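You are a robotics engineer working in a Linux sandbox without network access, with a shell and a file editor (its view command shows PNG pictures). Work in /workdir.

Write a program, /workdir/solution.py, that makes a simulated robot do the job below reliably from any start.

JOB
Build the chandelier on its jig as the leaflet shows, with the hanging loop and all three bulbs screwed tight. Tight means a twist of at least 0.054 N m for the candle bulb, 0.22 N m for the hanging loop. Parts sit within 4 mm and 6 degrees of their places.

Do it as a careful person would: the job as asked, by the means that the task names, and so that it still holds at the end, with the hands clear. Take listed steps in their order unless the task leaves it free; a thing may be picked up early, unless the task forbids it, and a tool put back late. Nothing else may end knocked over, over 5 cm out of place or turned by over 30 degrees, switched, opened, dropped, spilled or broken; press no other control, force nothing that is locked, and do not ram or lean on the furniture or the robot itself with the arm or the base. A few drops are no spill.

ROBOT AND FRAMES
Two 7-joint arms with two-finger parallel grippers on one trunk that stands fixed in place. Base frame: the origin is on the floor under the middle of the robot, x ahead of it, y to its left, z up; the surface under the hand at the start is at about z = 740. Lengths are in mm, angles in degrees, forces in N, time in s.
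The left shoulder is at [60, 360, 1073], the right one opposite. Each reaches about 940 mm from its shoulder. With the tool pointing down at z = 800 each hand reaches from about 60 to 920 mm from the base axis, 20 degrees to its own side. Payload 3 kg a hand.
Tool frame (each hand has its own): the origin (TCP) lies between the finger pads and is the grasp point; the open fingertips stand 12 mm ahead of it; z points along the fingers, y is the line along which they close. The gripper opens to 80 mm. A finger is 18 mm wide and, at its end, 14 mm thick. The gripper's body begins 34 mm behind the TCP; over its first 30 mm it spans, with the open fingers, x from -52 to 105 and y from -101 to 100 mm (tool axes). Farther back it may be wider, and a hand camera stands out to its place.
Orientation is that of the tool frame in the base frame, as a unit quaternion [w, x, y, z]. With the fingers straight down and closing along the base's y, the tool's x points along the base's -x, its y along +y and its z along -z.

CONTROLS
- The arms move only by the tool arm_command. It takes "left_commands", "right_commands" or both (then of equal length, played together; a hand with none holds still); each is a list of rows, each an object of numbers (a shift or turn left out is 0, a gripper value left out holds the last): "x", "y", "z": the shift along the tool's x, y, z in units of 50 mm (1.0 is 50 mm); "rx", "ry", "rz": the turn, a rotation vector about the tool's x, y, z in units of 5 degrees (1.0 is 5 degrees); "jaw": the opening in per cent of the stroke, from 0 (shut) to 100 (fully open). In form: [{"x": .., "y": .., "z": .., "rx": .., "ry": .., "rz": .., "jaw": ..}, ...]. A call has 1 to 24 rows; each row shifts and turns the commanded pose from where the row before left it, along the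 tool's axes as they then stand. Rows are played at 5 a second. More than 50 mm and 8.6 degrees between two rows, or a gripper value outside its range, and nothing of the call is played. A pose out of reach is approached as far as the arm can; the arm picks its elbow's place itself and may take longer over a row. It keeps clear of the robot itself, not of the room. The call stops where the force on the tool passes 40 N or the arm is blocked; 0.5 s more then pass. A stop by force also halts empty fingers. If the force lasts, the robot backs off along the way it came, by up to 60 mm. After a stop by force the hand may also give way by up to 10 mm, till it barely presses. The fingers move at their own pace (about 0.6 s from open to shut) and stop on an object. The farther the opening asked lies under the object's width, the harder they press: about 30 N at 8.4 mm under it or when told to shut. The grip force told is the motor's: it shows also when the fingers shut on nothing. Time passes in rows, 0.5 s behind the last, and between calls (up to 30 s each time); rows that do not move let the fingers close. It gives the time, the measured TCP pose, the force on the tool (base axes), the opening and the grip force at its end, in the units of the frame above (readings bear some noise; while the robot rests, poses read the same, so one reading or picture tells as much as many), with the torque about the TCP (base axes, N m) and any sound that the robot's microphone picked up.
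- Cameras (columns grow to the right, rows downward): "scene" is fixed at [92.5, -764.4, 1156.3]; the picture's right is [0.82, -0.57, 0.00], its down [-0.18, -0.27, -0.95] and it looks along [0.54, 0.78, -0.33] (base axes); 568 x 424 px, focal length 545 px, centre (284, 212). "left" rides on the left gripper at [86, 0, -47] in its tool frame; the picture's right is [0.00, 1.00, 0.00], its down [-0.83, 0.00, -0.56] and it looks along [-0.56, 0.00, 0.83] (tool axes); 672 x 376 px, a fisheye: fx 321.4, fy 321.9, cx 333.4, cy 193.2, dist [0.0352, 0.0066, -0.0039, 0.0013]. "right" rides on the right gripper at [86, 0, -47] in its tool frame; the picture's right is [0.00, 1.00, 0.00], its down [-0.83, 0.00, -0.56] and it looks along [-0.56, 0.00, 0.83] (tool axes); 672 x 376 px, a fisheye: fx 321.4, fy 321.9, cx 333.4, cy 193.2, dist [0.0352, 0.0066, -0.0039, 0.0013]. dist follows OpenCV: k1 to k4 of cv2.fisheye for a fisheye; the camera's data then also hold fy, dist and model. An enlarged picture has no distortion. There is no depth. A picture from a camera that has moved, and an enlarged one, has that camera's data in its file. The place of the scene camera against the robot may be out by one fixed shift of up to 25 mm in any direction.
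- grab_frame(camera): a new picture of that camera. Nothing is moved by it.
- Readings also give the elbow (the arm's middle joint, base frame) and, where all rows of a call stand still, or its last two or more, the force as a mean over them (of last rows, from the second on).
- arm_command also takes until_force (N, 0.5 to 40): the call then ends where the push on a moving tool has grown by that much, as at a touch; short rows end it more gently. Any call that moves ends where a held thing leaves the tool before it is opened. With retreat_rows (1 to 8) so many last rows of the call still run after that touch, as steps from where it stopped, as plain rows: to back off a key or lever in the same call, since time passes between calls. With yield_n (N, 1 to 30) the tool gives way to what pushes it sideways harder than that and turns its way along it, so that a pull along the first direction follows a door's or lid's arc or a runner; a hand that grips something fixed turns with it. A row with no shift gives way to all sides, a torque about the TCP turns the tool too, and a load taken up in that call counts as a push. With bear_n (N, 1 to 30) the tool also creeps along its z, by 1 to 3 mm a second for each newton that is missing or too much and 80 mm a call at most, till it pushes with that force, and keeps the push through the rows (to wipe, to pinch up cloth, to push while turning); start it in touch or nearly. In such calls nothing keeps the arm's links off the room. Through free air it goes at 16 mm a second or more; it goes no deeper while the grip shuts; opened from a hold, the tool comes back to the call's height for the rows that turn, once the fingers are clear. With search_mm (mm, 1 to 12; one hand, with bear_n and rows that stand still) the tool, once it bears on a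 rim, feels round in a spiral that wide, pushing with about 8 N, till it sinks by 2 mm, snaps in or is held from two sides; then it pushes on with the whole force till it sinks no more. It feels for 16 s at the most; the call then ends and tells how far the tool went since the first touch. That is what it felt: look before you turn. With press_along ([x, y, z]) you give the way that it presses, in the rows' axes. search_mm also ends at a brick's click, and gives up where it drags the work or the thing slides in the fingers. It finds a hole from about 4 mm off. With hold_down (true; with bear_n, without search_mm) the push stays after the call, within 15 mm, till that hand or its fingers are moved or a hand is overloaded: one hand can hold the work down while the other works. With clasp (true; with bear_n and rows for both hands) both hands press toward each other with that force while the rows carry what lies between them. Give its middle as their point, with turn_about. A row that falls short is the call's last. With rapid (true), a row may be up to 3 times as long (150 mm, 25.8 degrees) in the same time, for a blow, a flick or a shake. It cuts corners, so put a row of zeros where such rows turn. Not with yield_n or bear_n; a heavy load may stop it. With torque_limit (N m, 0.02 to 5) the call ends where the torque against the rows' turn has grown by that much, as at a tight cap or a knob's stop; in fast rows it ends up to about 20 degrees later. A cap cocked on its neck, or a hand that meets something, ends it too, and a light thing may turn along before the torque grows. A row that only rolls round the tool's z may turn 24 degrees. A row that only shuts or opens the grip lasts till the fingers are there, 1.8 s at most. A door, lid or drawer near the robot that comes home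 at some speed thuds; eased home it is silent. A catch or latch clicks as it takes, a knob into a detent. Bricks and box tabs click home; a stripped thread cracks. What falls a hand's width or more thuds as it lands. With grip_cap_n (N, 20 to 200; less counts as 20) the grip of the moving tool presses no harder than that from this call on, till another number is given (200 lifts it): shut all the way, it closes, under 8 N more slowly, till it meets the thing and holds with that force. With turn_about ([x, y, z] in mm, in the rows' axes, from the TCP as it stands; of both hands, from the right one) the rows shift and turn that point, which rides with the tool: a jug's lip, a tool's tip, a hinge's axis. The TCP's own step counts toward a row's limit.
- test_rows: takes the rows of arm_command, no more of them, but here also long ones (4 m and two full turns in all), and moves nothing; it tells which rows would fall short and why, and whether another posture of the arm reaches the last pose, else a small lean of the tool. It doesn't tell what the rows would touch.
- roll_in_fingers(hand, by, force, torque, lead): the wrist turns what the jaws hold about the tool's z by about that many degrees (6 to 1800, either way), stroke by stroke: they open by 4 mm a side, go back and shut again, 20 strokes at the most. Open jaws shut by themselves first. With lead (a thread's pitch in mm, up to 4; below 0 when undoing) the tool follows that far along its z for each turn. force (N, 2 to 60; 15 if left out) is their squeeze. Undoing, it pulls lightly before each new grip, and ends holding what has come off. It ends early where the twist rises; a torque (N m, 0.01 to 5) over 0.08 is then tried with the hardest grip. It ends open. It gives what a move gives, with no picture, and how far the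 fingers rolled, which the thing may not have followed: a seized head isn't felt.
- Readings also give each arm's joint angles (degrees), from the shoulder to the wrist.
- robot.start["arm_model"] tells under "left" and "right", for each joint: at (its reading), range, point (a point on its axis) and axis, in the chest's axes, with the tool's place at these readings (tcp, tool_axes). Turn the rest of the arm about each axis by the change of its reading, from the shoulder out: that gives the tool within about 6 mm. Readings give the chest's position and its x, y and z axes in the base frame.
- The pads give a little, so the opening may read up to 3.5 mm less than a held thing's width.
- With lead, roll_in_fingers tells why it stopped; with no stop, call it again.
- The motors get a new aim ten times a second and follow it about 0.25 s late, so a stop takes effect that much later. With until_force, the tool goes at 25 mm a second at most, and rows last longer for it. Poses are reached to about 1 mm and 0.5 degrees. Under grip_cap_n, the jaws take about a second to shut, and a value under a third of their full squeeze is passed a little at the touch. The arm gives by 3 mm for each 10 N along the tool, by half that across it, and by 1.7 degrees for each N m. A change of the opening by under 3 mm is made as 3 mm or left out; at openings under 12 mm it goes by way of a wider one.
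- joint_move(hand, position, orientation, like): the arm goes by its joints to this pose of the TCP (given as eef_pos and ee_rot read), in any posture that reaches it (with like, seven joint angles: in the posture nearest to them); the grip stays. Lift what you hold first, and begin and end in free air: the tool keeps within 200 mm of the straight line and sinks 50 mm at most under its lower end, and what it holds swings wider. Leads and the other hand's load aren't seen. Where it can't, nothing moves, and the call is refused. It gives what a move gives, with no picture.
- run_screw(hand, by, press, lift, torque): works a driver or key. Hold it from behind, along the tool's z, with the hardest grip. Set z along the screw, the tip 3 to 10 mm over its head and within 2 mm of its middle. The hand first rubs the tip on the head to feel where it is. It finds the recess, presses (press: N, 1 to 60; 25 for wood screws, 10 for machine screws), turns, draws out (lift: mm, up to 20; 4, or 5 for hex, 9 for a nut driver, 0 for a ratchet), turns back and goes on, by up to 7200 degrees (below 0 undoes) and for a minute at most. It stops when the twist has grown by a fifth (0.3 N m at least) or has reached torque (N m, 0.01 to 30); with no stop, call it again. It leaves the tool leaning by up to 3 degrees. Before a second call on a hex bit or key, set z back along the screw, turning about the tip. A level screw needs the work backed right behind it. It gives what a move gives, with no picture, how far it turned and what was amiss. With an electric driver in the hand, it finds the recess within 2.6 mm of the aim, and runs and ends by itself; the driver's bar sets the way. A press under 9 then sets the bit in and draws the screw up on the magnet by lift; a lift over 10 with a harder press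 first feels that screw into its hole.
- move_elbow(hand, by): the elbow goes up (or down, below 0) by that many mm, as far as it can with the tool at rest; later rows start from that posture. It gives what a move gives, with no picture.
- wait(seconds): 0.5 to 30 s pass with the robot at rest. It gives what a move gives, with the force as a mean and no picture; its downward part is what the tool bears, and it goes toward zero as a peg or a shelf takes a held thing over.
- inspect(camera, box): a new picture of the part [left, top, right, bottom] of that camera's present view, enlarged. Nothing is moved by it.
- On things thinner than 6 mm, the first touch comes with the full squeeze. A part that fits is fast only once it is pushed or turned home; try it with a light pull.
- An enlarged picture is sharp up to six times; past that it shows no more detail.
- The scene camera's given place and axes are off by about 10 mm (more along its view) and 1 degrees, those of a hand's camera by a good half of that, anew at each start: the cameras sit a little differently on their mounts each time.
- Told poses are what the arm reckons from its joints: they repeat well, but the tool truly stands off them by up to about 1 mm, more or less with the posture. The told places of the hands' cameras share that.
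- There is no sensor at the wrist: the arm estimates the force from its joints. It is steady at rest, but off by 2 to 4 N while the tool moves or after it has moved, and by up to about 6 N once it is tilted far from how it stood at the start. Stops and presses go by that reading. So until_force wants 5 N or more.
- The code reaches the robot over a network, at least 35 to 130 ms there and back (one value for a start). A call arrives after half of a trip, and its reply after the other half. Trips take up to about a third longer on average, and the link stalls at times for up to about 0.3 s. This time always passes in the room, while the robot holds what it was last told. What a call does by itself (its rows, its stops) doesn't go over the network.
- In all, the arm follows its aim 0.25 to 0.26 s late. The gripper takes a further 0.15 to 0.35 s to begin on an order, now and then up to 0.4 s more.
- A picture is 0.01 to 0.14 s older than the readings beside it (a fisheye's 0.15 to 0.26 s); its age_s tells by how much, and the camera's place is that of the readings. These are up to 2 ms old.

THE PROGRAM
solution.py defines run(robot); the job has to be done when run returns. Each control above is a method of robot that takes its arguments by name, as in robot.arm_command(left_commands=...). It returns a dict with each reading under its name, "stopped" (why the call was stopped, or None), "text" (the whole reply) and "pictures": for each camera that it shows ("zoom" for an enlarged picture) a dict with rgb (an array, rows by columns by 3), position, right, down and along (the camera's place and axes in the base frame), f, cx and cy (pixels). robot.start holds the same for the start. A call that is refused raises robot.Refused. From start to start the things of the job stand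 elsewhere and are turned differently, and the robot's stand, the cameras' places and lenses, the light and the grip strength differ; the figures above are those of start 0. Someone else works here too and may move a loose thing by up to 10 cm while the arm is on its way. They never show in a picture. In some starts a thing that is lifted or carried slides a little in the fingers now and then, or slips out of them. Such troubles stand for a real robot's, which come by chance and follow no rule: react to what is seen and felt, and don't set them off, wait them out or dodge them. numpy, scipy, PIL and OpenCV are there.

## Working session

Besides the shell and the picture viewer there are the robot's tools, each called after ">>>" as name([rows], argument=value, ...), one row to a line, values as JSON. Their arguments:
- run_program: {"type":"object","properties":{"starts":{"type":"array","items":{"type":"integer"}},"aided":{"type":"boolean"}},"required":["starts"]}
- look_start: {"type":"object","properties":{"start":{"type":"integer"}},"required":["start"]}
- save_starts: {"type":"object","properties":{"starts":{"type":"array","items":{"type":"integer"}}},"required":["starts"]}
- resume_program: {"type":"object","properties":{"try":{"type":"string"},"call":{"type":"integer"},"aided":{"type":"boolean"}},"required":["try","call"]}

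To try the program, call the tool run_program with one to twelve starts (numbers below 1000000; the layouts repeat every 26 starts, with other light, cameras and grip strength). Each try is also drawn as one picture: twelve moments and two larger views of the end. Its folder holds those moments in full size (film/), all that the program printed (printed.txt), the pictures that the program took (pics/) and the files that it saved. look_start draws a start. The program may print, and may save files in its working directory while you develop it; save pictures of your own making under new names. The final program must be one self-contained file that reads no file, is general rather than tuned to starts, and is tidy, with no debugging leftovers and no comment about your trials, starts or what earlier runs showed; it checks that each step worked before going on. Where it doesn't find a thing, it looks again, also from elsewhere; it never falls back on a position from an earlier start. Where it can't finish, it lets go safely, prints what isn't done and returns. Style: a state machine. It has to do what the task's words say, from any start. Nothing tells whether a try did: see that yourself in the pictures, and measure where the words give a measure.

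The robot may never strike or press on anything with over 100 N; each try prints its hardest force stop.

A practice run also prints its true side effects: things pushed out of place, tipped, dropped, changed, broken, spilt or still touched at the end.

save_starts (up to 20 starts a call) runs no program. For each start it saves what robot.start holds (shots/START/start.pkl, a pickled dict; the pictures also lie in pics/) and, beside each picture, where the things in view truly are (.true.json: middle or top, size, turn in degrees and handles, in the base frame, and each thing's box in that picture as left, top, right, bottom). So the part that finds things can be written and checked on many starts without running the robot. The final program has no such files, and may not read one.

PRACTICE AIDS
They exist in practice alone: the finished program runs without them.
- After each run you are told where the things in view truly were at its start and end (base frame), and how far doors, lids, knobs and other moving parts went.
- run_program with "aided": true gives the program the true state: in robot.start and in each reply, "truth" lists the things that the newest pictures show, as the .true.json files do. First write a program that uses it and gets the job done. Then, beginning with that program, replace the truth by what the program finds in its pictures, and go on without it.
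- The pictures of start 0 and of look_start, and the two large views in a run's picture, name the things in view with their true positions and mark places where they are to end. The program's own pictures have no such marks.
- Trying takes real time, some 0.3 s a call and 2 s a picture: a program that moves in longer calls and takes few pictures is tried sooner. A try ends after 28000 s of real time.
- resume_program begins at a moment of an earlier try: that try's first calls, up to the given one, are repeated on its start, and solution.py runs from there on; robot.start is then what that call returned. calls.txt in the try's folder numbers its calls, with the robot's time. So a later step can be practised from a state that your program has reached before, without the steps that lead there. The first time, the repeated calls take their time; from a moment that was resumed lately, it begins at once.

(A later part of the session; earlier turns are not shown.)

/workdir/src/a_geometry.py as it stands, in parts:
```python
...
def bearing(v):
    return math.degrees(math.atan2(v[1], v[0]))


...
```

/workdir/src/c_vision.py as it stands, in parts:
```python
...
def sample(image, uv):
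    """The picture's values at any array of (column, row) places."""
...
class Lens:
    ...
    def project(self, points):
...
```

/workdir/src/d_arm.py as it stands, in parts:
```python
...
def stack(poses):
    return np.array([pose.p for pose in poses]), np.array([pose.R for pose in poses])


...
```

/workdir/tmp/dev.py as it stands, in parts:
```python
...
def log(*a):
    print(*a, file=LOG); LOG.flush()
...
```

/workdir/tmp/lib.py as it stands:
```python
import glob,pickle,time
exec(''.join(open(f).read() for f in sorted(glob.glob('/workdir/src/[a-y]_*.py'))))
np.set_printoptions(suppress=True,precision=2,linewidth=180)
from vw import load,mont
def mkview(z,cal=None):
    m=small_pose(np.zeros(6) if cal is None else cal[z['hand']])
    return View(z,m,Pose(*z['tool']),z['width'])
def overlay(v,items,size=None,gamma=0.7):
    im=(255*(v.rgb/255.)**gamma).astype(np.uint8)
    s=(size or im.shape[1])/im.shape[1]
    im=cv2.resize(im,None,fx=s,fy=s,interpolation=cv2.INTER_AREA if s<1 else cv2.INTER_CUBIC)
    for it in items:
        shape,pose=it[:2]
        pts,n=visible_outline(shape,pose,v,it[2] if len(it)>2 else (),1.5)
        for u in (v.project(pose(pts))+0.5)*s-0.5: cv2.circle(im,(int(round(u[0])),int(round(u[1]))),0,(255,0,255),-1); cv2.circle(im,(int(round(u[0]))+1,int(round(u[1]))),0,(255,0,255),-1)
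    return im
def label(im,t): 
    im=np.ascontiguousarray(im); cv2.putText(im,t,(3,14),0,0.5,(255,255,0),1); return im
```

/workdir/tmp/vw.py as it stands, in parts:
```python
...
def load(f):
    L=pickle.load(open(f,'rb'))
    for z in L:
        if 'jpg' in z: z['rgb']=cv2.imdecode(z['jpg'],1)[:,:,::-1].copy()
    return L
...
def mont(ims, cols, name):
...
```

```bash
cd /workdir && cat tmp/dev.py tmp/x0.py tmp/x4.py tmp/x2.py tmp/show.py
```

```text
# ---- development harness ----
import pickle, os, time, traceback, sys
np.set_printoptions(suppress=True, precision=1, linewidth=200)
LOG = open('dev.txt', 'w') if __name__ != 'offline' else sys.stdout
def log(*a):
    print(*a, file=LOG); LOG.flush()
COUNT = [0]
TRUTH = {}
class Spy:
    def __init__(s, robot):
        s.r = robot; s.start = robot.start; s.Refused = robot.Refused; s.calls = open('calls_dev.txt', 'w')
    def __getattr__(s, name):
        def f(**k):
            t = time.time()
            try:
                r = getattr(s.r, name)(**k)
            except s.r.Refused as e:
                print('REFUSED', name, e, file=s.calls); s.calls.flush(); raise
            COUNT[0] += 1
            h = k.get('hand') or k.get('camera') or ('left' if 'left_commands' in k else 'right')
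            o = {a: (len(b) if a.endswith('commands') else b) for a, b in k.items()}
            if h + '_eef_pos' in r and name not in ('inspect', 'grab_frame', 'test_rows'):
                print(COUNT[0], '%.1f' % r['time'], name, o, 'p', np.array(r[h + '_eef_pos']), 'F', np.array(r[h + '_force']), 'M', r[h + '_moment'], 'w', r[h + '_grip_width'], r[h + '_finger_force'], r['stopped'],
                      '|', ' '.join(l for l in r['text'].split('\n') if not l.startswith(('left_', 'right_', 'time', 'chest'))) [:400], '%.1fs' % (time.time() - t), file=s.calls)
            else:
                print(COUNT[0], name, o, r['text'][:200].replace('\n', ' ') if name == 'test_rows' else '', '%.1fs' % (time.time() - t), file=s.calls)
            s.calls.flush()
            if r.get('truth') is not None: TRUTH['now'] = r['truth']
            return r
        return f
_view = Arm.view
def _keep(self, data):
    v = _view(self, data)
    z = dict(data, hand=self.name, tool=(v.tool.p, v.tool.R), width=self.width, mount=(self.mount.p, self.mount.R), truth=TRUTH.get('now'), n=COUNT[0])
    z['jpg'] = cv2.imencode('.png', z.pop('rgb')[:, :, ::-1])[1]
    os.makedirs('v', exist_ok=True) if False else None
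    pickle.dump(z, open('v%04d.pkl' % COUNT[0], 'wb'))
    v.n = COUNT[0]
    return v
Arm.view = _keep
_fit = fit_shape
FITS = []
def fit_shape(shape, views, guess, spread, frame=None, others=(), search=0.0):
    f = _fit(shape, views, guess, spread, frame, others, search)
    name = next((k for k, s in SHAPES.items() if s is shape), '?')
    ns = [getattr(v, 'n', 0) for v in views]
    log('   fit', name, ns, 'at', f.pose.p, 'd', f.pose.p - guess.p, 'r', turn_of(f.pose.R @ guess.R.T), 'score %.2f' % f.score)
    FITS.append((name, ns, (guess.p, guess.R), (f.pose.p, f.pose.R), f.score))
    pickle.dump(FITS, open('fits.pkl', 'wb'))
    return f
SHAPES['stem']=Shape(STEM)
def bench(robot,state=None):
    robot=Spy(robot); robot.start=rd=dict(robot.start)
    if 'arm_model' not in rd or 'left' not in rd.get('pictures',{}):
        s0=pickle.load(open('/workdir/shots/0/start.pkl','rb')); rd['arm_model']=s0['arm_model']; rd['pictures']=s0['pictures']
    s=Workshop(robot); s.robot=robot
    c=pickle.load(open('/workdir/tmp/cal0.pkl','rb'))
    for a in s.arms: a.mount=small_pose(c[a.name])
    T=lambda k,x,y:Thing(k,Pose((x,y,739.5)))
    s.t=dict(hub=T('hub',558,50),cover=T('cover',676,-363),column=T('column',374,-183),collar=T('collar',614,-80),
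      cup0=T('cup',712,140),cup1=T('cup',594,505),cup2=T('cup',416,482),sleeve0=T('sleeve',559,208),sleeve1=T('sleeve',411,-19),sleeve2=T('sleeve',477,330),
      shade0=T('shade',758,26),shade1=T('shade',484,-97),shade2=T('shade',450,-208))
    for i in range(3): s.t['arm%d'%i]=Thing('arm',Pose((568,260+70*i,747.5),rot_z(180)))
    s.t['leaf']=Thing('leaf',Pose(),Shape(block((790,900),(180,540),(998,1000))))
    s.t['rack']=Thing('rack',Pose(),Shape(block((652,688),(235,425),(740,778))))
    R=rot_z(64)@rot_y(90); s.t['bulb0']=Thing('bulb',Pose(vec(419,96,756)-R[:,2]*32,R))
    if state:
        for k,(p,R) in pickle.load(open('/workdir/runs/'+state,'rb')).items():
            if k in s.t: s.t[k].pose=Pose(p,R)
            else: s.t[k]=Thing(k.rstrip('0123456789'),Pose(p,R))
    s.things=list(s.t.values()); s.hub=s.t['hub']
    for a in s.arms: a.parked=abs(a.pose.p[1])>380 and a.pose.p[2]>1050
    return s
def save(s,name):
    pickle.dump({k:(t.pose.p,t.pose.R) for k,t in s.t.items()},open(name+'.pkl','wb')); log('== saved',name,'at call',COUNT[0])
def st(a,tag=''):
    log('  ',tag,a.name,a.pose.p,'F',a.read('force'),'M',a.readings[a.name+'_moment'],'w %.1f'%a.width,a.read('finger_force'),'t',a.readings['time'])
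def tr(name):
    t=TRUTH.get('now') or []
    t=t['things'] if isinstance(t,dict) else t
    log('   truth',[(x['centre'],x['yaw'],x['tilt']) for x in t if name in x['name']])
def best(s,a,poses,width,*without):
    c=s.relief(*without).crowding(a,poses,hand_surface(width)); i=int(np.argmin(c)); log('   best',i,c[i],'feasible',np.isfinite(c).sum()); assert np.isfinite(c[i]); return poses[i]
def top_pick(s,a,part,tilt=0,azs=AZIMUTHS):
    h=TOP_HOLDS[part.kind]
    pick(s,a,part,best(s,a,[Pose(part.pose((0,0,h.height)),tool_rotation(z,tilt)) for z in azs],opening_for(h),part),h); st(a,'picked '+part.kind)
def put(s,a,x,y):
    part=a.load; h=TOP_HOLDS[part.kind]; check_grip(s,a)
    tool=best(s,a,[Pose((x,y,739.5),rot_z(z))*a.grip.inverse() for z in AZIMUTHS],opening_for(h))
    s.travel(a,tool.shifted(UP*12)); a.move(tool.shifted(UP*5),shift=5); log(a.feel(tool.shifted(-UP*5),shift=1.5,until_force=5)); st(a,'put'); release(s,a,opening_for(h),45)
def seat(s,a,S,azs=AZIMUTHS,screw=False):
    part=a.load; h=TOP_HOLDS[part.kind]; check_grip(s,a)
    goal=S.host.pose*S.offset
    poses=[goal*Pose(R=rot_z(z))*a.grip.inverse() for z in ([0] if part.kind=='arm' else azs)]
    surf=hand_surface(opening_for(h))
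    drop=np.maximum(Relief(TABLE,[S.host.surface(2)]).lifts(a,poses,surf,3),0)
    poses=[p.shifted(UP*d) for p,d in zip(poses,drop)]
    c=s.relief(S.host).crowding(a,poses,surf)+drop*0.2; i=int(np.argmin(c)); tool=poses[i]; drop=drop[i]; log('   place',i,c[i],'drop',drop)
    s.travel(a,tool.shifted(UP*(S.depth-drop+(45 if part.kind in('cover','cup') else 25))))
    check_grip(s,a); tr(part.kind)
    rim=goal((-100,0,15+S.depth)) if part.kind=='arm' else goal((0,0,S.depth))
    pts=S.host.surface(5); pts=pts[np.linalg.norm(pts-rim,axis=1)<(70 if part.kind=='arm' else 45)]
    S.host.pose=sight(s,a,S.host,[2,2,0.5,0.3,0.3,1],3,pts).pose
    goal=S.host.pose*S.offset; tool=holding_at(a,goal,a.aim)
    home_in(a,tool,goal.axis,[S.depth+d for d in (14,8,3)]); log('   err',a.pose.p-tool.p-goal.axis*(S.depth+3)); 
    a.zoom(np.array([rim]),20)
    if screw: return tool
    left=lambda:(a.pose.p-tool.p)[2]
    end=lambda:a.aim.shifted(-goal.axis*(left()-drop+(3 if drop==0 else 0)))
    r=a.feel(a.aim.shifted(-goal.axis*8),end(),shift=2.5,until_force=5); st(a,'in'); log('   left',left(),bool(r))
    if r and left()>S.depth-5:
        r=a.play([{}]*2,bear_n=5,search_mm=2.5); a.aim=a.pose; st(a,'search'); log('   left',left(),a.pose.p-tool.p,r)
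    release(s,a,opening_for(h),45+drop); part.pose=Pose(goal.p,part.pose.R)
    sight(s,a,part,[1,1,3,1,1,1],5); tr(part.kind)
def run(robot):
    try: experiment(robot)
    except Exception: log(traceback.format_exc()); print('EXC')
def side_pick(s,a,part,tilt=0):
    h=SIDE_HOLDS[part.kind]
    pick(s,a,part,best(s,a,[Pose(np.maximum(part.pose((0,0,h.height)),(0,-999,753.5)),tool_rotation(bearing(-part.pose.axis),tilt))],opening_for(h),part),h); st(a,'picked '+part.kind)
def add_loop(s):
    s.t['loop']=Thing('loop',Pose((468.5,204.6,756.5),Rotation.from_matrix([[-0.28,-0.33,0.9],[-0.09,0.94,0.32],[-0.96,0.01,-0.29]]).as_matrix())); s.things.append(s.t['loop'])
def twist(a,deg,pitch,swing=8,**k):
    n=math.ceil(abs(deg)/swing)
    rows=[dict(rz=deg/n/5,z=pitch*deg/360/n/50)]*n
    r=a.play(rows,**k); a.aim=a.pose if r else a.aim*Pose((0,0,pitch*deg/360),rot_z(deg)); return r
def ss(a,tag): log('  ',tag,'z %.1f az %.0f'%(a.pose.p[2],bearing(a.pose.R[:,0])),'F',a.read('force'),'Mz',a.read('moment')[2].item(),'w %.1f'%a.width)
def explore(s,a,pitch,limit,strokes,opening,name):
    r=a.feel(a.aim.shifted(-UP*22),shift=1.5,until_force=5); ss(a,'touch %s'%bool(r)); a.zoom(a.load.surface(8),15); tr(name)
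    a.feel(a.aim.shifted(-UP*1.0)); ss(a,'press')
    for k in range(strokes):
        done=0
        for j in range(2):
            r=twist(a,90,pitch,6,torque_limit=limit); ss(a,'turn %d %s'%(k,(r or '')[:90])); 
            if r: break
        if r:
            for j in range(4):
                twist(a,2,0); ss(a,'more')
            break
        if k==0:
            a.feel(a.aim.shifted(UP*2.5)); ss(a,'pull'); a.feel(a.aim.shifted(-UP*2.5)); ss(a,'back')
        a.jaw(opening); ss(a,'open'); a.zoom(a.load.surface(8),15); tr(name)
        twist(a,-180,0,23); a.jaw(0); ss(a,'shut')
    a.zoom(a.load.surface(8),15); tr(name)
    release(s,a,opening,60); a.zoom(np.array([a.pose.p-UP*90]),40); tr(name)
def roll(a,**k):
    r=a.call('roll_in_fingers',hand=a.name,**k); a.aim=a.pose; ss(a,'roll %s'%k); log('    ',r['time'],r['stopped'],'|',[l for l in r['text'].split('\n') if not l.startswith(('left_','right_','time','chest'))])
def experiment(robot):
    s=bench(robot,'019_start0/b.pkl'); L,R=s.arms; t=s.t; hub=s.hub; b=t['bulb0']; L.parked=False; R.parked=True
    b.pose=sight(s,L,b,[2,2,2,2,2,0],5).pose; tr('bulb')
    L.move(Pose(b.pose((0,0,42)),tool_rotation(180)),shift=15)
    for k in range(3):
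        roll(L,by=720,force=15,torque=0.07,lead=2.5); L.zoom(b.surface(8),15); tr('bulb')
    L.jaw(0); ss(L,'shut')
    for k in range(14):
        twist(L,3,0); ss(L,'more'); 
        if k%3==2: L.zoom(b.surface(8),15); tr('bulb')
    L.jaw(50)
import sys
from lib import *
def loadv(run,n):
    z=pickle.load(open('/workdir/runs/%s/v%04d.pkl'%(run,n),'rb')); z['rgb']=cv2.imdecode(z['jpg'],1)[:,:,::-1].copy()
    v=View(z,Pose(*z['mount']),Pose(*z['tool']),z['width']); v.n=n; return v
SHAPES['hub']=Shape(HEXAGON,STEM); SHAPES['stem']=Shape(STEM)
def show(run,ns,cols=3,size=500,out='/workdir/tmp/a.png',fit=True):
    try: F=pickle.load(open('/workdir/runs/%s/fits.pkl'%run,'rb'))
    except Exception: F=[]
    ims=[]
    for n in ns:
        v=loadv(run,n)
        items={}
        for f in F:
            if n in f[1] and f[0] in SHAPES and fit: items[(f[0],tuple((f[3][0]/15).round()))]=(SHAPES[f[0]],Pose(*f[3]))
        s=size*v.rgb.shape[1]/max(v.rgb.shape[:2])
        ims.append(label(overlay(v,list(items.values()),s),str(n)))
    mont(ims,cols,out)
if __name__=='__main__':
    a=sys.argv
    show(a[1],[int(x) for x in a[4:] if x!='-'],int(a[2]),int(a[3]),fit='-' not in a)
```

```bash
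cd /workdir && cat tmp/lib.py tmp/vw.py tmp/cal1.py tmp/cal2.py tmp/t4.py tmp/base.py tmp/m.py; ls runs; ls shots/0 shots/0/pics; cat shots/0/pics/*scene*.true.json | head -60
```

```text
import glob,pickle,time
exec(''.join(open(f).read() for f in sorted(glob.glob('/workdir/src/[a-y]_*.py'))))
np.set_printoptions(suppress=True,precision=2,linewidth=180)
from vw import load,mont
def mkview(z,cal=None):
    m=small_pose(np.zeros(6) if cal is None else cal[z['hand']])
    return View(z,m,Pose(*z['tool']),z['width'])
def overlay(v,items,size=None,gamma=0.7):
    im=(255*(v.rgb/255.)**gamma).astype(np.uint8)
    s=(size or im.shape[1])/im.shape[1]
    im=cv2.resize(im,None,fx=s,fy=s,interpolation=cv2.INTER_AREA if s<1 else cv2.INTER_CUBIC)
    for it in items:
        shape,pose=it[:2]
        pts,n=visible_outline(shape,pose,v,it[2] if len(it)>2 else (),1.5)
        for u in (v.project(pose(pts))+0.5)*s-0.5: cv2.circle(im,(int(round(u[0])),int(round(u[1]))),0,(255,0,255),-1); cv2.circle(im,(int(round(u[0]))+1,int(round(u[1]))),0,(255,0,255),-1)
    return im
def label(im,t): 
    im=np.ascontiguousarray(im); cv2.putText(im,t,(3,14),0,0.5,(255,255,0),1); return im
import numpy as np, cv2, pickle, math
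from scipy.spatial.transform import Rotation as Rot
from scipy.optimize import least_squares
from scipy import ndimage as ndi
np.set_printoptions(suppress=True,precision=2,linewidth=180)
def load(f):
    L=pickle.load(open(f,'rb'))
    for z in L:
        if 'jpg' in z: z['rgb']=cv2.imdecode(z['jpg'],1)[:,:,::-1].copy()
    return L
def cam(z,d=np.zeros(6)):
    R=np.array([z['right'],z['down'],z['along']]).T
    U,_,V=np.linalg.svd(R); R=U@V
    return np.array(z['position'])+R@d[:3], R@Rot.from_rotvec(np.radians(d[3:])).as_matrix()
def proj(z,P,d=np.zeros(6)):
    p,R=cam(z,d); c=(np.asarray(P,float)-p)@R
    if z.get('model')=='fisheye':
        r=np.hypot(c[...,0],c[...,1])+1e-9; th=np.arctan2(r,c[...,2]); k=z['dist']
        td=th*(1+k[0]*th**2+k[1]*th**4+k[2]*th**6+k[3]*th**8)
        return np.stack([z['cx']+z['f']*td*c[...,0]/r,z['cy']+z['fy']*td*c[...,1]/r],-1)
    return np.stack([z['cx']+z['f']*c[...,0]/c[...,2],z['cy']+z['f']*c[...,1]/c[...,2]],-1)
def ray(z,uv,d=np.zeros(6)):
    p,R=cam(z,d); uv=np.asarray(uv,float)
    v=np.stack([(uv[...,0]-z['cx'])/z['f'],(uv[...,1]-z['cy'])/z['f'],np.ones(uv.shape[:-1])],-1)@R.T
    return p,v/np.linalg.norm(v,axis=-1,keepdims=True)
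def ortho(z,c,half,res,d=np.zeros(6),off=0.0):
    g=np.arange(-half,half+res/2,res); X,Y=np.meshgrid(g,g,indexing='ij')
    P=np.stack([c[0]+X,c[1]+Y,np.full_like(X,c[2])],-1)
    uv=proj(z,P,d).astype(np.float32)+np.float32(off)
    return cv2.remap(z['rgb'],uv[...,0],uv[...,1],cv2.INTER_LINEAR)
def mont(ims, cols, name):
    h=max(i.shape[0] for i in ims); w=max(i.shape[1] for i in ims)
    rows=(len(ims)+cols-1)//cols
    M=np.zeros((rows*h,cols*w,3),np.uint8)
    for k,i in enumerate(ims):
        if i.ndim==2: i=np.dstack([i]*3)
        M[k//cols*h:k//cols*h+i.shape[0],k%cols*w:k%cols*w+i.shape[1]]=i
    cv2.imwrite(name,M[:,:,::-1])
from vw import *
import sys
def screws(z,J):
    res=0.25; half=90
    o=ortho(z,J,half,res).astype(np.float32)
    o=cv2.GaussianBlur(o,(0,0),1.0)
    ch=(o[...,0]-o[...,2])/(o[...,0]+o[...,2]+10)
    g=np.arange(-32,33)*res; r=np.hypot(*np.meshgrid(g,g))
    kin=(r<3.2).astype(np.float32); kout=((r>4.8)&(r<7.5)).astype(np.float32)
    S=cv2.filter2D(ch,-1,kout/kout.sum()-kin/kin.sum())
    out=[]
    for sx,sy in ((-1,-1),(-1,1),(1,1),(1,-1)):
        i,j=int((half+sx*53)/res),int((half+sy*63)/res); w=int(22/res)
        W=S[i-w:i+w,j-w:j+w]; a,b=np.unravel_index(W.argmax(),W.shape); a+=i-w;b+=j-w
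        c=np.array([a,b],float)
        for it in range(3):
            th=np.linspace(0,2*np.pi,48,endpoint=False); rr=np.arange(2,6.5,0.1)/res
            pr=ndi.map_coordinates(ch,[c[0]+np.outer(np.cos(th),rr),c[1]+np.outer(np.sin(th),rr)],order=1)
            lo=np.median(pr[:,:5]); hi=np.median(pr[:,-10:])
            rad=rr[0]+(1-np.clip((pr-lo)/(hi-lo),0,1)).sum(1)*(rr[1]-rr[0])
            A=np.c_[np.cos(th),np.sin(th),np.ones(48)]; x=np.linalg.lstsq(A,rad,rcond=None)[0]; c+=x[:2]
        P=np.array([J[0]+c[0]*res-half,J[1]+c[1]*res-half,J[2]])
        out.append((proj(z,P),W.max(),x[2]*res))
    return out
def calib(L,J,verbose=True):
    res={}
    for h in ('left','right'):
        V=[z for z in L if z['hand']==h and z['name']=='cal']
        if not V: continue
        obs=[screws(z,J) for z in V]
        P0=np.array([[J[0]+sx*53,J[1]+sy*63,750] for sx,sy in ((-1,-1),(-1,1),(1,1),(1,-1))])
        def f(x):
            P=x[6:].reshape(4,3)
            return np.concatenate([((proj(z,P,x[:6])-[q[0] for q in o])*360/z['f']).ravel() for z,o in zip(V,obs)])
        s=least_squares(f,np.r_[np.zeros(6),P0.ravel()],loss='soft_l1',f_scale=0.3)
        P=s.x[6:].reshape(4,3)
        if verbose:
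            print(h,s.x[:6],'rms',s.fun.std()); print(P.ravel(),P.mean(0)); 
            r=s.fun.reshape(len(V),4,2); print('view means',r.mean(1).ravel(),'within',(r-r.mean(1,keepdims=True)).std())
            p,R=cam(V[0],s.x[:6]); tp,tR=V[0]['tool']; print('cam in tool',tR.T@(p-tp), 'told',tR.T@(V[0]['position']-tp), (tR.T@R)[:,2]*100,'rad',np.mean([[q[2] for q in o] for o in obs]))
        res[h]=(s.x[:6],P)
    return res
if __name__=='__main__':
    calib(load('../runs/007_start0/log.pkl'),[570,50,750])
    calib(load('../runs/007_start13/log.pkl'),[520,0,750])
from cal1 import *
def calib2(L,J,zs=None):
    res={}
    for h in ('left','right'):
        V=[z for z in L if z['hand']==h and z['name']=='cal']
        obs=[screws(z,J) for z in V]
        S=np.array([[sx*53,sy*63,0] for sx,sy in ((-1,-1),(-1,1),(1,1),(1,-1))],float)
        def f(x):
            P=S@Rot.from_euler('z',x[9],degrees=True).as_matrix().T+x[6:9]
            r=np.concatenate([((proj(z,P,x[:6])-[q[0] for q in o])*360/z['f']).ravel() for z,o in zip(V,obs)])
            return np.r_[r,0 if zs is None else (x[8]-zs)*1]
        s=least_squares(f,np.r_[np.zeros(6),J,0],loss='soft_l1',f_scale=0.3)
        p,R=cam(V[0],s.x[:6]); tp,tR=V[0]['tool']
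        print(h,s.x[:6],'jig',s.x[6:],'rms %.3f'%s.fun.std(),'cam in tool',tR.T@(p-tp))
        res[h]=s.x[:6]
    return res
if __name__=='__main__':
    A=load('../runs/007_start0/log.pkl');B=load('../runs/008_start0/log.pkl')
    calib2(A,[560,50,751]); calib2(B,[560,50,751]); r=calib2(A+B,[560,50,751]); pickle.dump(r,open('cal0.pkl','wb'))
    calib2(load('../runs/007_start13/log.pkl'),[510,0,751])
from lib import *
__name__='offline'
exec(open('dev.py').read().replace("open('calls_dev.txt', 'w')","None").replace("pickle.dump(FITS","0 and pickle.dump(FITS")); exec(open('x0.py').read())
class Fake: start=pickle.load(open('../shots/0/start.pkl','rb')); Refused=Exception
s=bench(Fake); add_loop(s); lp=s.t['loop']; L=s.arms[0]
tool=Pose(lp.pose((0,0,7)),tool_rotation(bearing(-lp.pose.axis))); print(tool.p,L.strain([tool]))
for k,t in s.t.items():
    if t is lp: continue
    r=Relief(740,[t.surface(2.5)]); P=r.swept(L,[tool],hand_surface(43))[0]
    for m in r.MARGINS:
        bad=r.over(P,m)>=P[:,2]
        if bad.any(): print(k,m,tool.inverse()(P[bad])[:3]); break
import numpy as np, cv2, math, pickle, time
from scipy.spatial.transform import Rotation as Rot
np.set_printoptions(suppress=True,precision=2,linewidth=160)
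def q2R(q): return Rot.from_quat([q[1],q[2],q[3],q[0]]).as_matrix()
def Rz(a): return Rot.from_euler('z',a,degrees=True).as_matrix()
def Ry(a): return Rot.from_euler('y',a,degrees=True).as_matrix()
def Rx(a): return Rot.from_euler('x',a,degrees=True).as_matrix()
def ori(az,tilt=0,roll=0): return Rz(az)@np.diag([1.,-1,-1])@Ry(tilt)@Rz(roll)
CAM_T=np.array([86.,0,-47])
CAM_R=np.array([[0,1,0],[-0.8275,0,-0.5614],[-0.5614,0,0.8275]]).T
def fish(P,pos,Rc):
    c=Rc.T@(np.array(P,float)-pos)
    r=math.hypot(c[0],c[1])+1e-9; th=math.atan2(r,c[2])
    k=[0.0352, 0.0066, -0.0039, 0.0013]
    td=th*(1+k[0]*th**2+k[1]*th**4+k[2]*th**6+k[3]*th**8)
    return 333.4+321.4*td*c[0]/r, 193.2+321.9*td*c[1]/r, np.linalg.norm(c)
class Bot:
    def __init__(s,robot):
        s.r=robot; s.last=robot.start; s.ang={'left':np.array([180.,0,0]),'right':np.array([180.,0,0])}; s.log=[]
    def pose(s,h): return np.array(s.last[h+'_eef_pos'],float), q2R(s.last[h+'_ee_rot'])
    def cmd(s,h,rows,**k):
        s.last=s.r.arm_command(**{h+'_commands':rows},**k); return s.last
    def rows(s,h,p,ang,step=45,astep=8):
        p0,R=s.pose(h); a0=s.ang[h]; a1=np.array((list(ang)+[0,0])[:3],float) if ang is not None else a0
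        p=np.array(p,float)
        n=max(1,int(math.ceil(max(np.linalg.norm(p-p0)/step,np.linalg.norm(a1-a0)/astep*1.05))))
        out=[]
        for i in range(1,n+1):
            Rn=ori(*(a0+(a1-a0)*i/n))
            d=R.T@(p-p0)/n/50; a=Rot.from_matrix(R.T@Rn).as_rotvec(degrees=True)/5
            out.append({k:float(v) for k,v in zip(('x','y','z','rx','ry','rz'),(*d,*a))}); R=Rn
        return out,a1
    def move(s,h,p,ang=None,step=45,astep=7.0,still=0,**k):
        rows,s.ang[h]=s.rows(h,p,ang,step,astep)
        rows+=[dict(x=0)]*still
        for i in range(0,len(rows),24):
            r=s.cmd(h,rows[i:i+24],**k)
            if r['stopped']: print('stopped',r['stopped']); break
        e=np.linalg.norm(s.pose(h)[0]-p)
        if e>3 and not k: print('SHORT',h,p,ang,e,s.last['text'][:300])
        return r
    def err(s,h,p):
        q,R=s.pose(h)
        return q-p, Rot.from_matrix(R@ori(*s.ang[h]).T).as_rotvec(degrees=True)
    def jaw(s,h,mm,**k): return s.cmd(h,[dict(jaw=mm/80*100)],**k)
    def wait(s,t=0.5): s.last=s.r.wait(seconds=t); return s.last
    def keep(s,h,z,name):
        z=dict(z,hand=h,name=name,tool=s.pose(h),joints=s.last[h+'_joint angles'],width=s.last[h+'_grip_width'])
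        z['jpg']=cv2.imencode('.png',z.pop('rgb')[:,:,::-1])[1]
        s.log.append(z); return z
    def dump(s): pickle.dump(s.log,open('log.pkl','wb'))
    def frame(s,h,name): return s.keep(h,s.r.grab_frame(camera=h)['pictures'][h],name)
    def zoom(s,h,P,size,name):
        p,R=s.pose(h)
        u,v,d=fish(P,p+R@CAM_T,R@CAM_R)
        w=size/d*321/2
        box=[int(max(0,u-w)),int(max(0,v-w)),int(min(672,u+w)),int(min(376,v+w))]
        try: r=s.r.inspect(camera=h,box=box)
        except s.r.Refused as e:
            print('refused',name,box,e); return
        return s.keep(h,r['pictures']['zoom'],name)
    def aim(s,h,P,dist,ang,off=0,**k):
        R=ori(*ang); d=R@Ry(-34.15+off)@np.array([0,0,1.])
        return s.move(h,np.array(P)-d*dist-R@CAM_T,ang,**k)
import sys,cv2,numpy as np
out,cols,sz=sys.argv[1],int(sys.argv[2]),int(sys.argv[3])
ims=[cv2.imread(f) for f in sys.argv[4:]]
ims=[cv2.resize(i,(sz,int(sz*i.shape[0]/i.shape[1])),interpolation=cv2.INTER_AREA) for i in ims]
h=max(i.shape[0] for i in ims); w=sz
rows=(len(ims)+cols-1)//cols
M=np.zeros((rows*h,cols*w,3),np.uint8)
for k,i in enumerate(ims): M[k//cols*h:k//cols*h+i.shape[0],k%cols*w:k%cols*w+i.shape[1]]=i
cv2.imwrite(out,M)
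002_start1
004_start0
005_start0
006_start0
007_start0
007_start13
007_start21
008_start0
008_start10
009_start0
010_start0
011_start0
012_start0
013_start0
014_start0
015_start0
016_start0
017_start0
018_start0
019_start0
020_start0
shots/0:
pics
start.pkl

shots/0/pics:
000_left.json
000_left.png
000_left.true.json
000_right.json
000_right.png
000_right.true.json
000_scene.json
000_scene.png
000_scene.true.json
{"time_s": 0.0, "things": [{"name": "chandelier arm", "centre": [617.0, 260.0, 803.0], "size": [120.0, 26.0, 110.0], "yaw": -180.0, "tilt": 0, "foot_top_z": [748.0, 858.0], "box": [204, 169, 253, 214]}, {"name": "brass cup", "centre": [712.0, 140.0, 747.0], "size": [60.0, 60.0, 14.0], "yaw": 62.0, "tilt": 0, "foot_top_z": [740.0, 754.0], "box": [281, 213, 309, 228]}, {"name": "candle sleeve", "centre": [559.0, 208.0, 765.0], "size": [25.0, 25.0, 51.0], "yaw": 173.0, "tilt": 0, "foot_top_z": [740.0, 791.0], "box": [211, 204, 224, 231]}, {"name": "glass shade", "centre": [758.0, 26.0, 795.0], "size": [54.0, 54.0, 110.0], "yaw": 4.0, "tilt": 0, "foot_top_z": [740.0, 850.0], "box": [332, 181, 360, 240]}, {"name": "chandelier arm", "centre": [617.0, 330.0, 803.0], "size": [120.0, 26.0, 110.0], "yaw": -180.0, "tilt": 0, "foot_top_z": [748.0, 858.0], "box": [190, 162, 238, 207]}, {"name": "brass cup", "centre": [594.0, 505.0, 747.0], "size": [60.0, 60.0, 14.0], "yaw": -76.0, "tilt": 0, "foot_top_z": [740.0, 754.0], "box": [164, 184, 187, 195]}, {"name": "candle sleeve", "centre": [411.0, -19.0, 765.0], "size": [25.0, 25.0, 51.0], "yaw": 6.0, "tilt": 0, "foot_top_z": [740.0, 791.0], "box": [193, 257, 210, 292]}, {"name": "glass shade", "centre": [484.0, -97.0, 795.0], "size": [54.0, 54.0, 110.0], "yaw": -119.0, "tilt": 0, "foot_top_z": [740.0, 850.0], "box": [246, 225,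 281, 302]}, {"name": "chandelier arm", "centre": [617.0, 400.0, 803.0], "size": [120.0, 26.0, 110.0], "yaw": -180.0, "tilt": 0, "foot_top_z": [748.0, 858.0], "box": [177, 156, 224, 200]}, {"name": "brass cup", "centre": [416.0, 482.0, 747.0], "size": [60.0, 60.0, 14.0], "yaw": 149.0, "tilt": 0, "foot_top_z": [740.0, 754.0], "box": [97, 198, 124, 211]}, {"name": "candle sleeve", "centre": [477.0, 330.0, 765.0], "size": [25.0, 25.0, 51.0], "yaw": 36.0, "tilt": 0, "foot_top_z": [740.0, 791.0], "box": [152, 197, 165, 222]}, {"name": "glass shade", "centre": [450.0, -208.0, 795.0], "size": [54.0, 54.0, 110.0], "yaw": 84.0, "tilt": 0, "foot_top_z": [740.0, 850.0], "box": [267, 253, 306, 341]}, {"name": "hub cover", "centre": [676.0, -363.0, 755.0], "size": [82.0, 82.0, 30.0], "yaw": -179.0, "tilt": 0, "foot_top_z": [740.0, 770.0], "box": [449, 308, 509, 346]}, {"name": "stem column", "centre": [374.0, -183.0, 777.0], "size": [22.0, 22.0, 75.0], "yaw": -20.0, "tilt": 0, "foot_top_z": [740.0, 815.0], "box": [221, 288, 239, 344]}, {"name": "brass collar", "centre": [614.0, -80.0, 752.0], "size": [36.0, 36.0, 24.0], "yaw": 87.0, "tilt": 0, "foot_top_z": [740.0, 764.0], "box": [311, 256, 332, 273]}, {"name": "candle bulb", "centre": [419.0, 96.0, 756.0], "size": [32.0, 32.0, 64.0], "yaw": -26.0, "tilt": 90, "foot_top_z": [733.0, 779.0], "box": [169, 243, 187, 265]}]}
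```

View /workdir/start0/pics/000_scene.png

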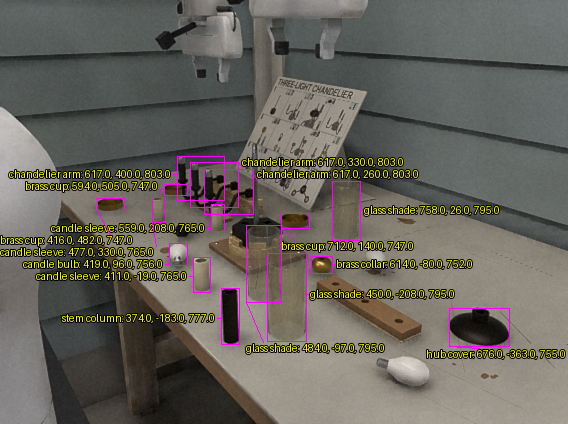

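```bash
cd /workdir/tmp && python3 -c "
from lib import *
for r in ('008_start0','008_start10','007_start21'):
    try: L=load('../runs/%s/log.pkl'%r)
    except Exception as e: print(r,e); continue
    print(r,[(i,z['name'],z['hand'][0],z['tool'][0].round().tolist(),round(bearing(z['tool'][1][:,0]))) for i,z in enumerate(L)])
L=load('../runs/008_start0/log.pkl'); V=[z for z in L if z.get('model')=='fisheye']
mont([z['rgb'] for z in V[:6]],2,'a.png')
"
```

```text
008_start0 [(0, 'survey', 'l', [394.0, 420.0, 1056.0], 180), (1, 'survey', 'l', [394.0, 199.0, 1055.0], -180), (2, 'survey', 'l', [394.0, -0.0, 1055.0], -180), (3, 'fing', 'l', [394.0, -0.0, 1055.0], -180), (4, 'fing', 'l', [394.0, -0.0, 1055.0], -180), (5, 'cal', 'l', [558.0, 50.0, 1046.0], -180), (6, 'cal', 'l', [526.0, 8.0, 1042.0], -130), (7, 'cal', 'l', [560.0, 78.0, 1046.0], 90), (8, 'cal', 'l', [511.0, 50.0, 1043.0], 0), (9, 'cal', 'l', [544.0, 49.0, 1063.0], 0), (10, 'survey', 'l', [683.0, 0.0, 1054.0], 0), (11, 'survey', 'l', [682.0, 200.0, 1054.0], 0), (12, 'survey', 'l', [682.0, 420.0, 1054.0], 0), (13, 'survey', 'r', [394.0, -420.0, 1056.0], 180), (14, 'survey', 'r', [393.0, -200.0, 1057.0], -180), (15, 'survey', 'r', [394.0, 0.0, 1055.0], 180), (16, 'fing', 'r', [394.0, -0.0, 1055.0], 180), (17, 'fing', 'r', [394.0, -0.0, 1055.0], 180), (18, 'cal', 'r', [558.0, 50.0, 1046.0], -180), (19, 'cal', 'r', [525.0, 92.0, 1042.0], 130), (20, 'cal', 'r', [561.0, 22.0, 1045.0], -90), (21, 'cal', 'r', [511.0, 50.0, 1042.0], 0), (22, 'cal', 'r', [544.0, 50.0, 1064.0], 0), (23, 'survey', 'r', [705.0, 0.0, 1054.0], 0), (24, 'survey', 'r', [706.0, -200.0, 1053.0], 0), (25, 'survey', 'r', [706.0, -420.0, 1053.0], 0)]
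008_start10 [Errno 2] No such file or directory: '../runs/008_start10/log.pkl'
007_start21 [Errno 2] No such file or directory: '../runs/007_start21/log.pkl'
```

View /workdir/tmp/a.png

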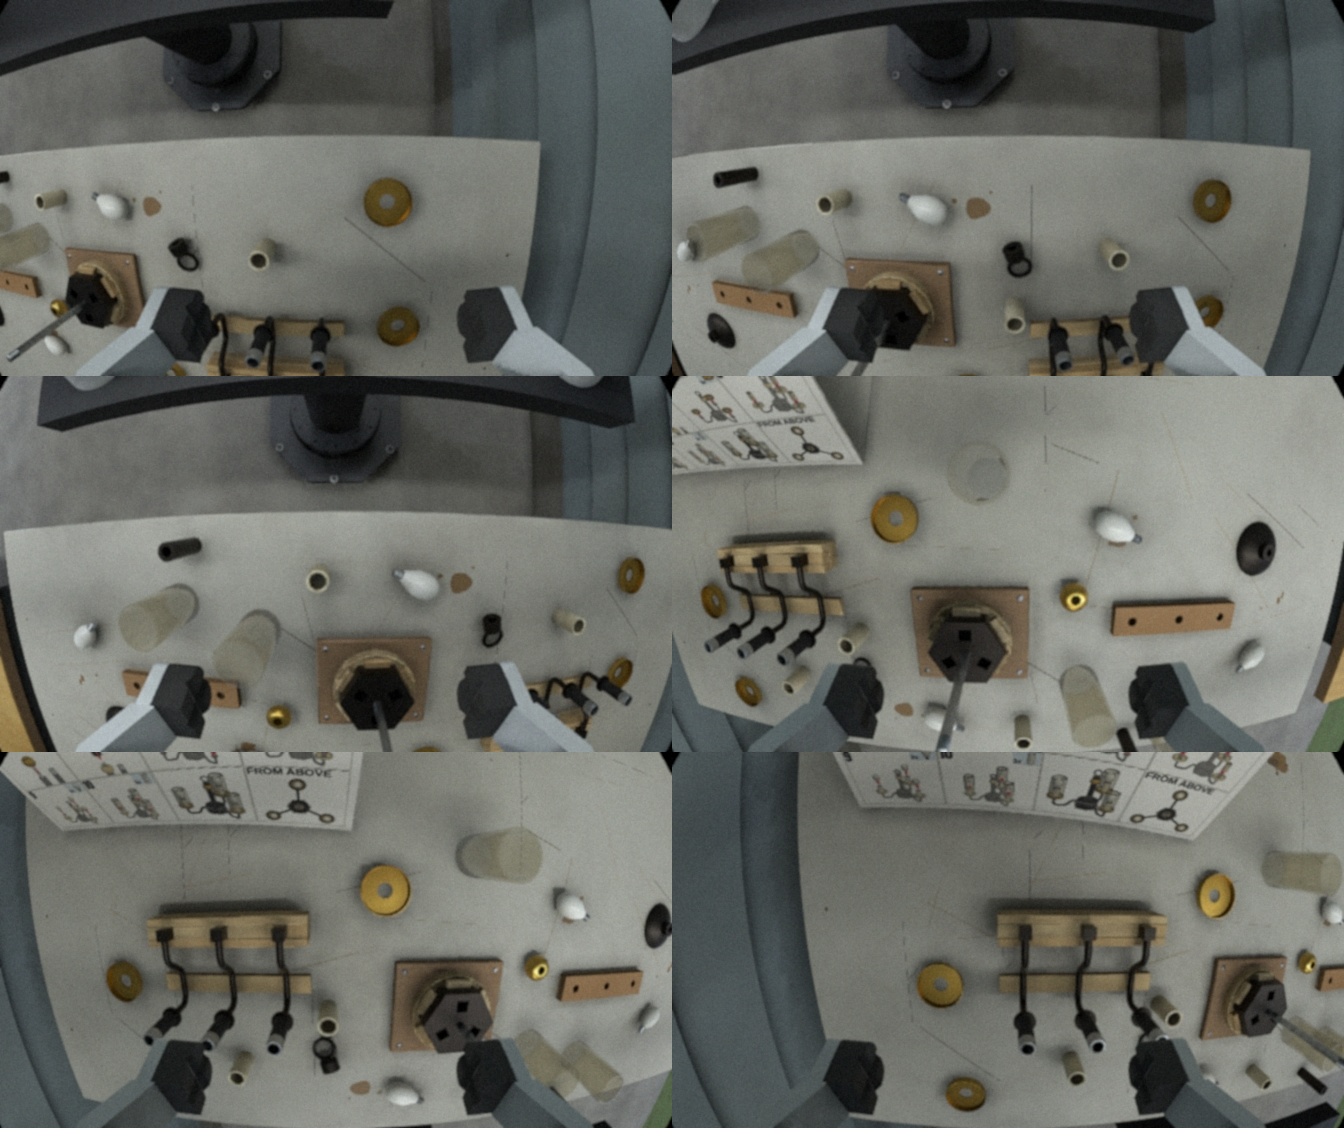

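```bash
cd /workdir/tmp && python3 m.py a.png 4 380 $(for i in 1 2 3 4 5 6 7 8 9 10 11 12 13 14 15 16 17 18 19 20 21 22 23 24; do echo ../shots/$i/pics/000_left.png; done)
```

```text
(no output)
```

View /workdir/tmp/a.png

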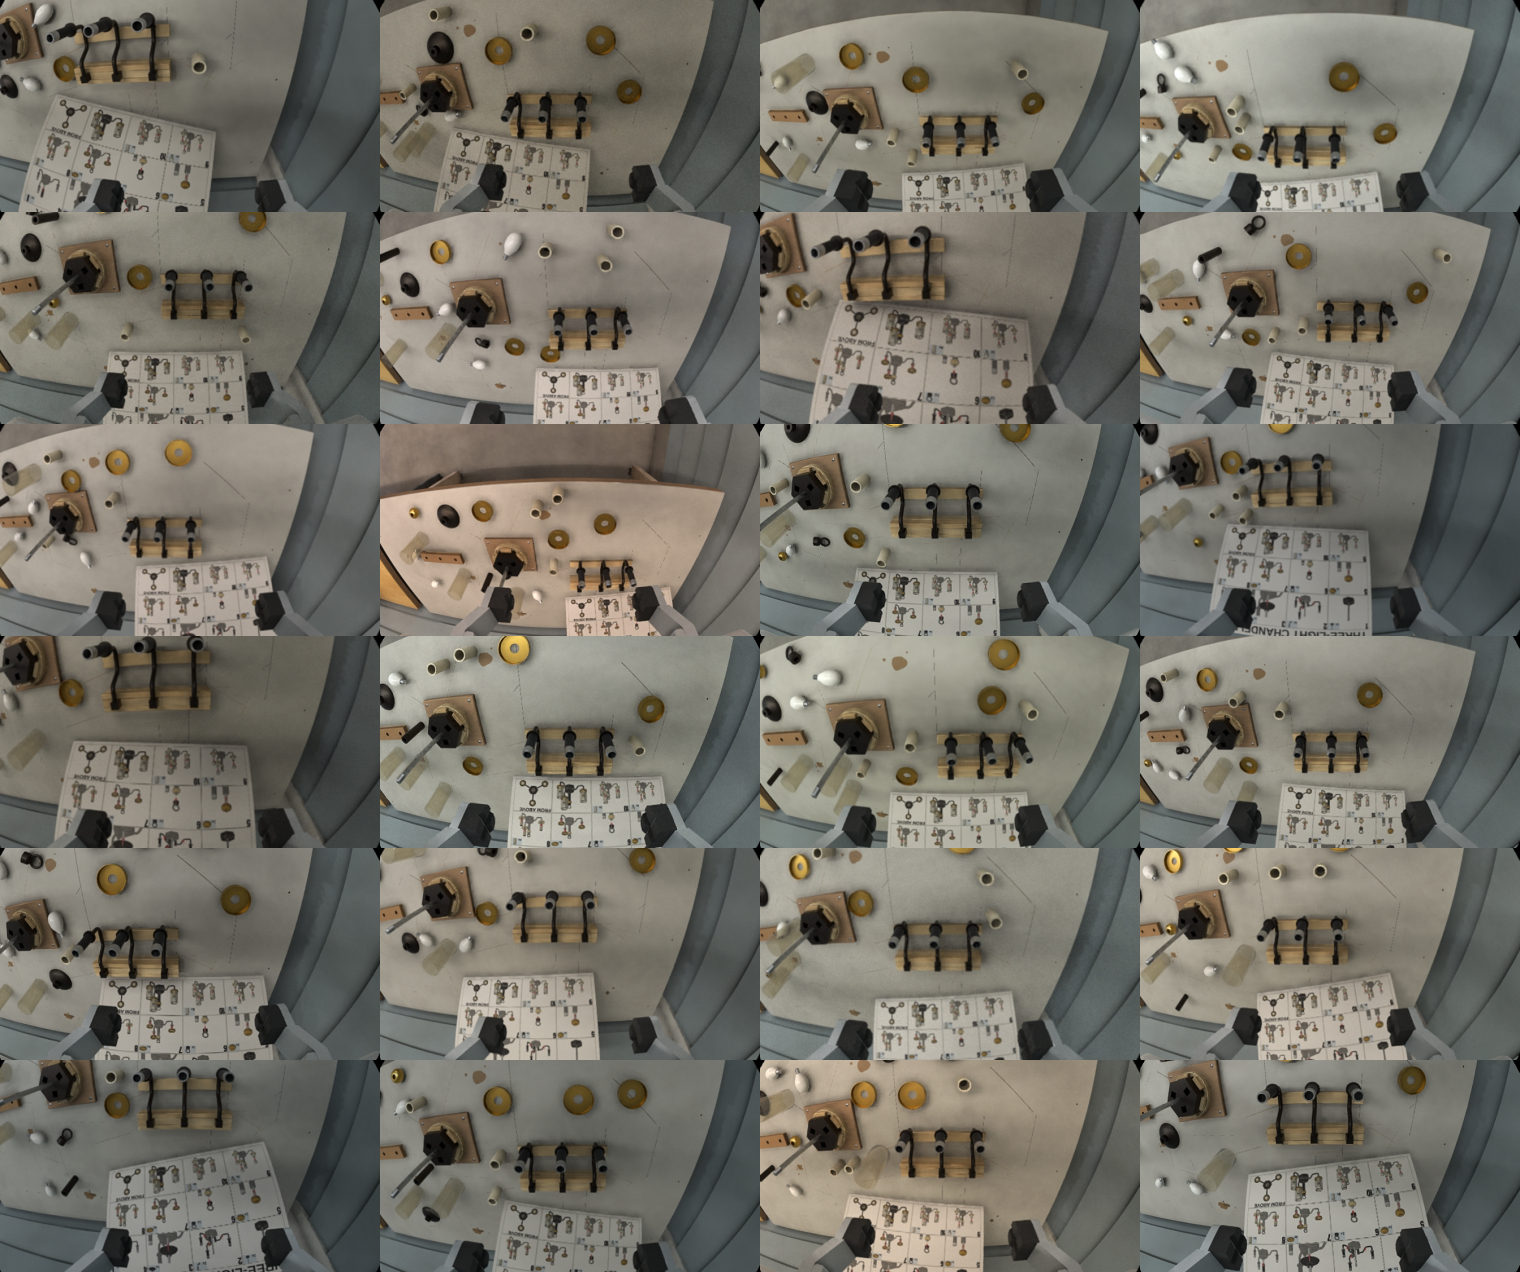

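```bash
cd /workdir/tmp && cat > g3.py <<'E'
from lib import *
L=load('../runs/008_start0/log.pkl'); cal=pickle.load(open('cal0.pkl','rb'))
def orth(v,x0,x1,y0,y1,z,res):
    X,Y=np.meshgrid(np.arange(x1,x0,-res),np.arange(y1,y0,-res),indexing='ij')
    im=sample(v.rgb,v.project(np.stack([X,Y,0*X+z],-1))); im=(255*(im/255.)**0.7).astype(np.uint8).copy()
    for x in range(int(x0//20*20+20),int(x1),20):
        r=int((x1-x)/res); cv2.line(im,(0,r),(12 if x%100 else 30,r),(255,0,0)); 
        if x%100==0: cv2.putText(im,str(x),(30,r+4),0,0.4,(255,0,0))
    for y in range(int(y0//20*20+20),int(y1),20):
        c=int((y1-y)/res); cv2.line(im,(c,0),(c,12 if y%100 else 30),(255,0,0))
        if y%100==0: cv2.putText(im,str(y),(c-10,40),0,0.4,(255,0,0))
    return im
if __name__=='__main__':
    V=[mkview(z,cal) for z in L]
    mont([orth(V[11],520,920,140,560,740,0.6),orth(V[12],520,920,140,560,778,0.6),orth(V[24],460,700,-380,40,755,0.6),orth(V[10],460,700,-160,260,751,0.6)],2,'a.png')
E
python3 g3.py; python3 - <<'E'
import pickle,numpy as np
np.set_printoptions(suppress=True,precision=0,linewidth=200)
P=[pickle.load(open('/workdir/shots/%d/start.pkl'%i,'rb')) for i in range(26)]
for h in ('left','right'):
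    a=np.array([p[h+'_eef_pos'] for p in P]); print(h,a.min(0),a.max(0), np.abs(np.array([p[h+'_ee_rot'] for p in P])).max(0)*100)
print(np.array([p['chest position'] for p in P]).ptp(0) if hasattr(np.ndarray,'ptp') else np.ptp([p['chest position'] for p in P],axis=0))
E
python3 m.py b.png 4 380 $(for i in 1 3 4 7 10 13 17 21 ; do echo ../shots/$i/pics/000_scene.png; done)
```

```text
left [ 442.  146. 1024.] [ 645.  447. 1128.] [  0.   0. 100.   0.]
right [ 408. -286. 1027.] [ 672.  -46. 1128.] [  0.   0. 100.   0.]Traceback (most recent call last):
  File "<stdin>", line 6, in <module>
AttributeError: `ptp` was removed from the ndarray class in NumPy 2.0. Use np.ptp(arr, ...) instead.
```

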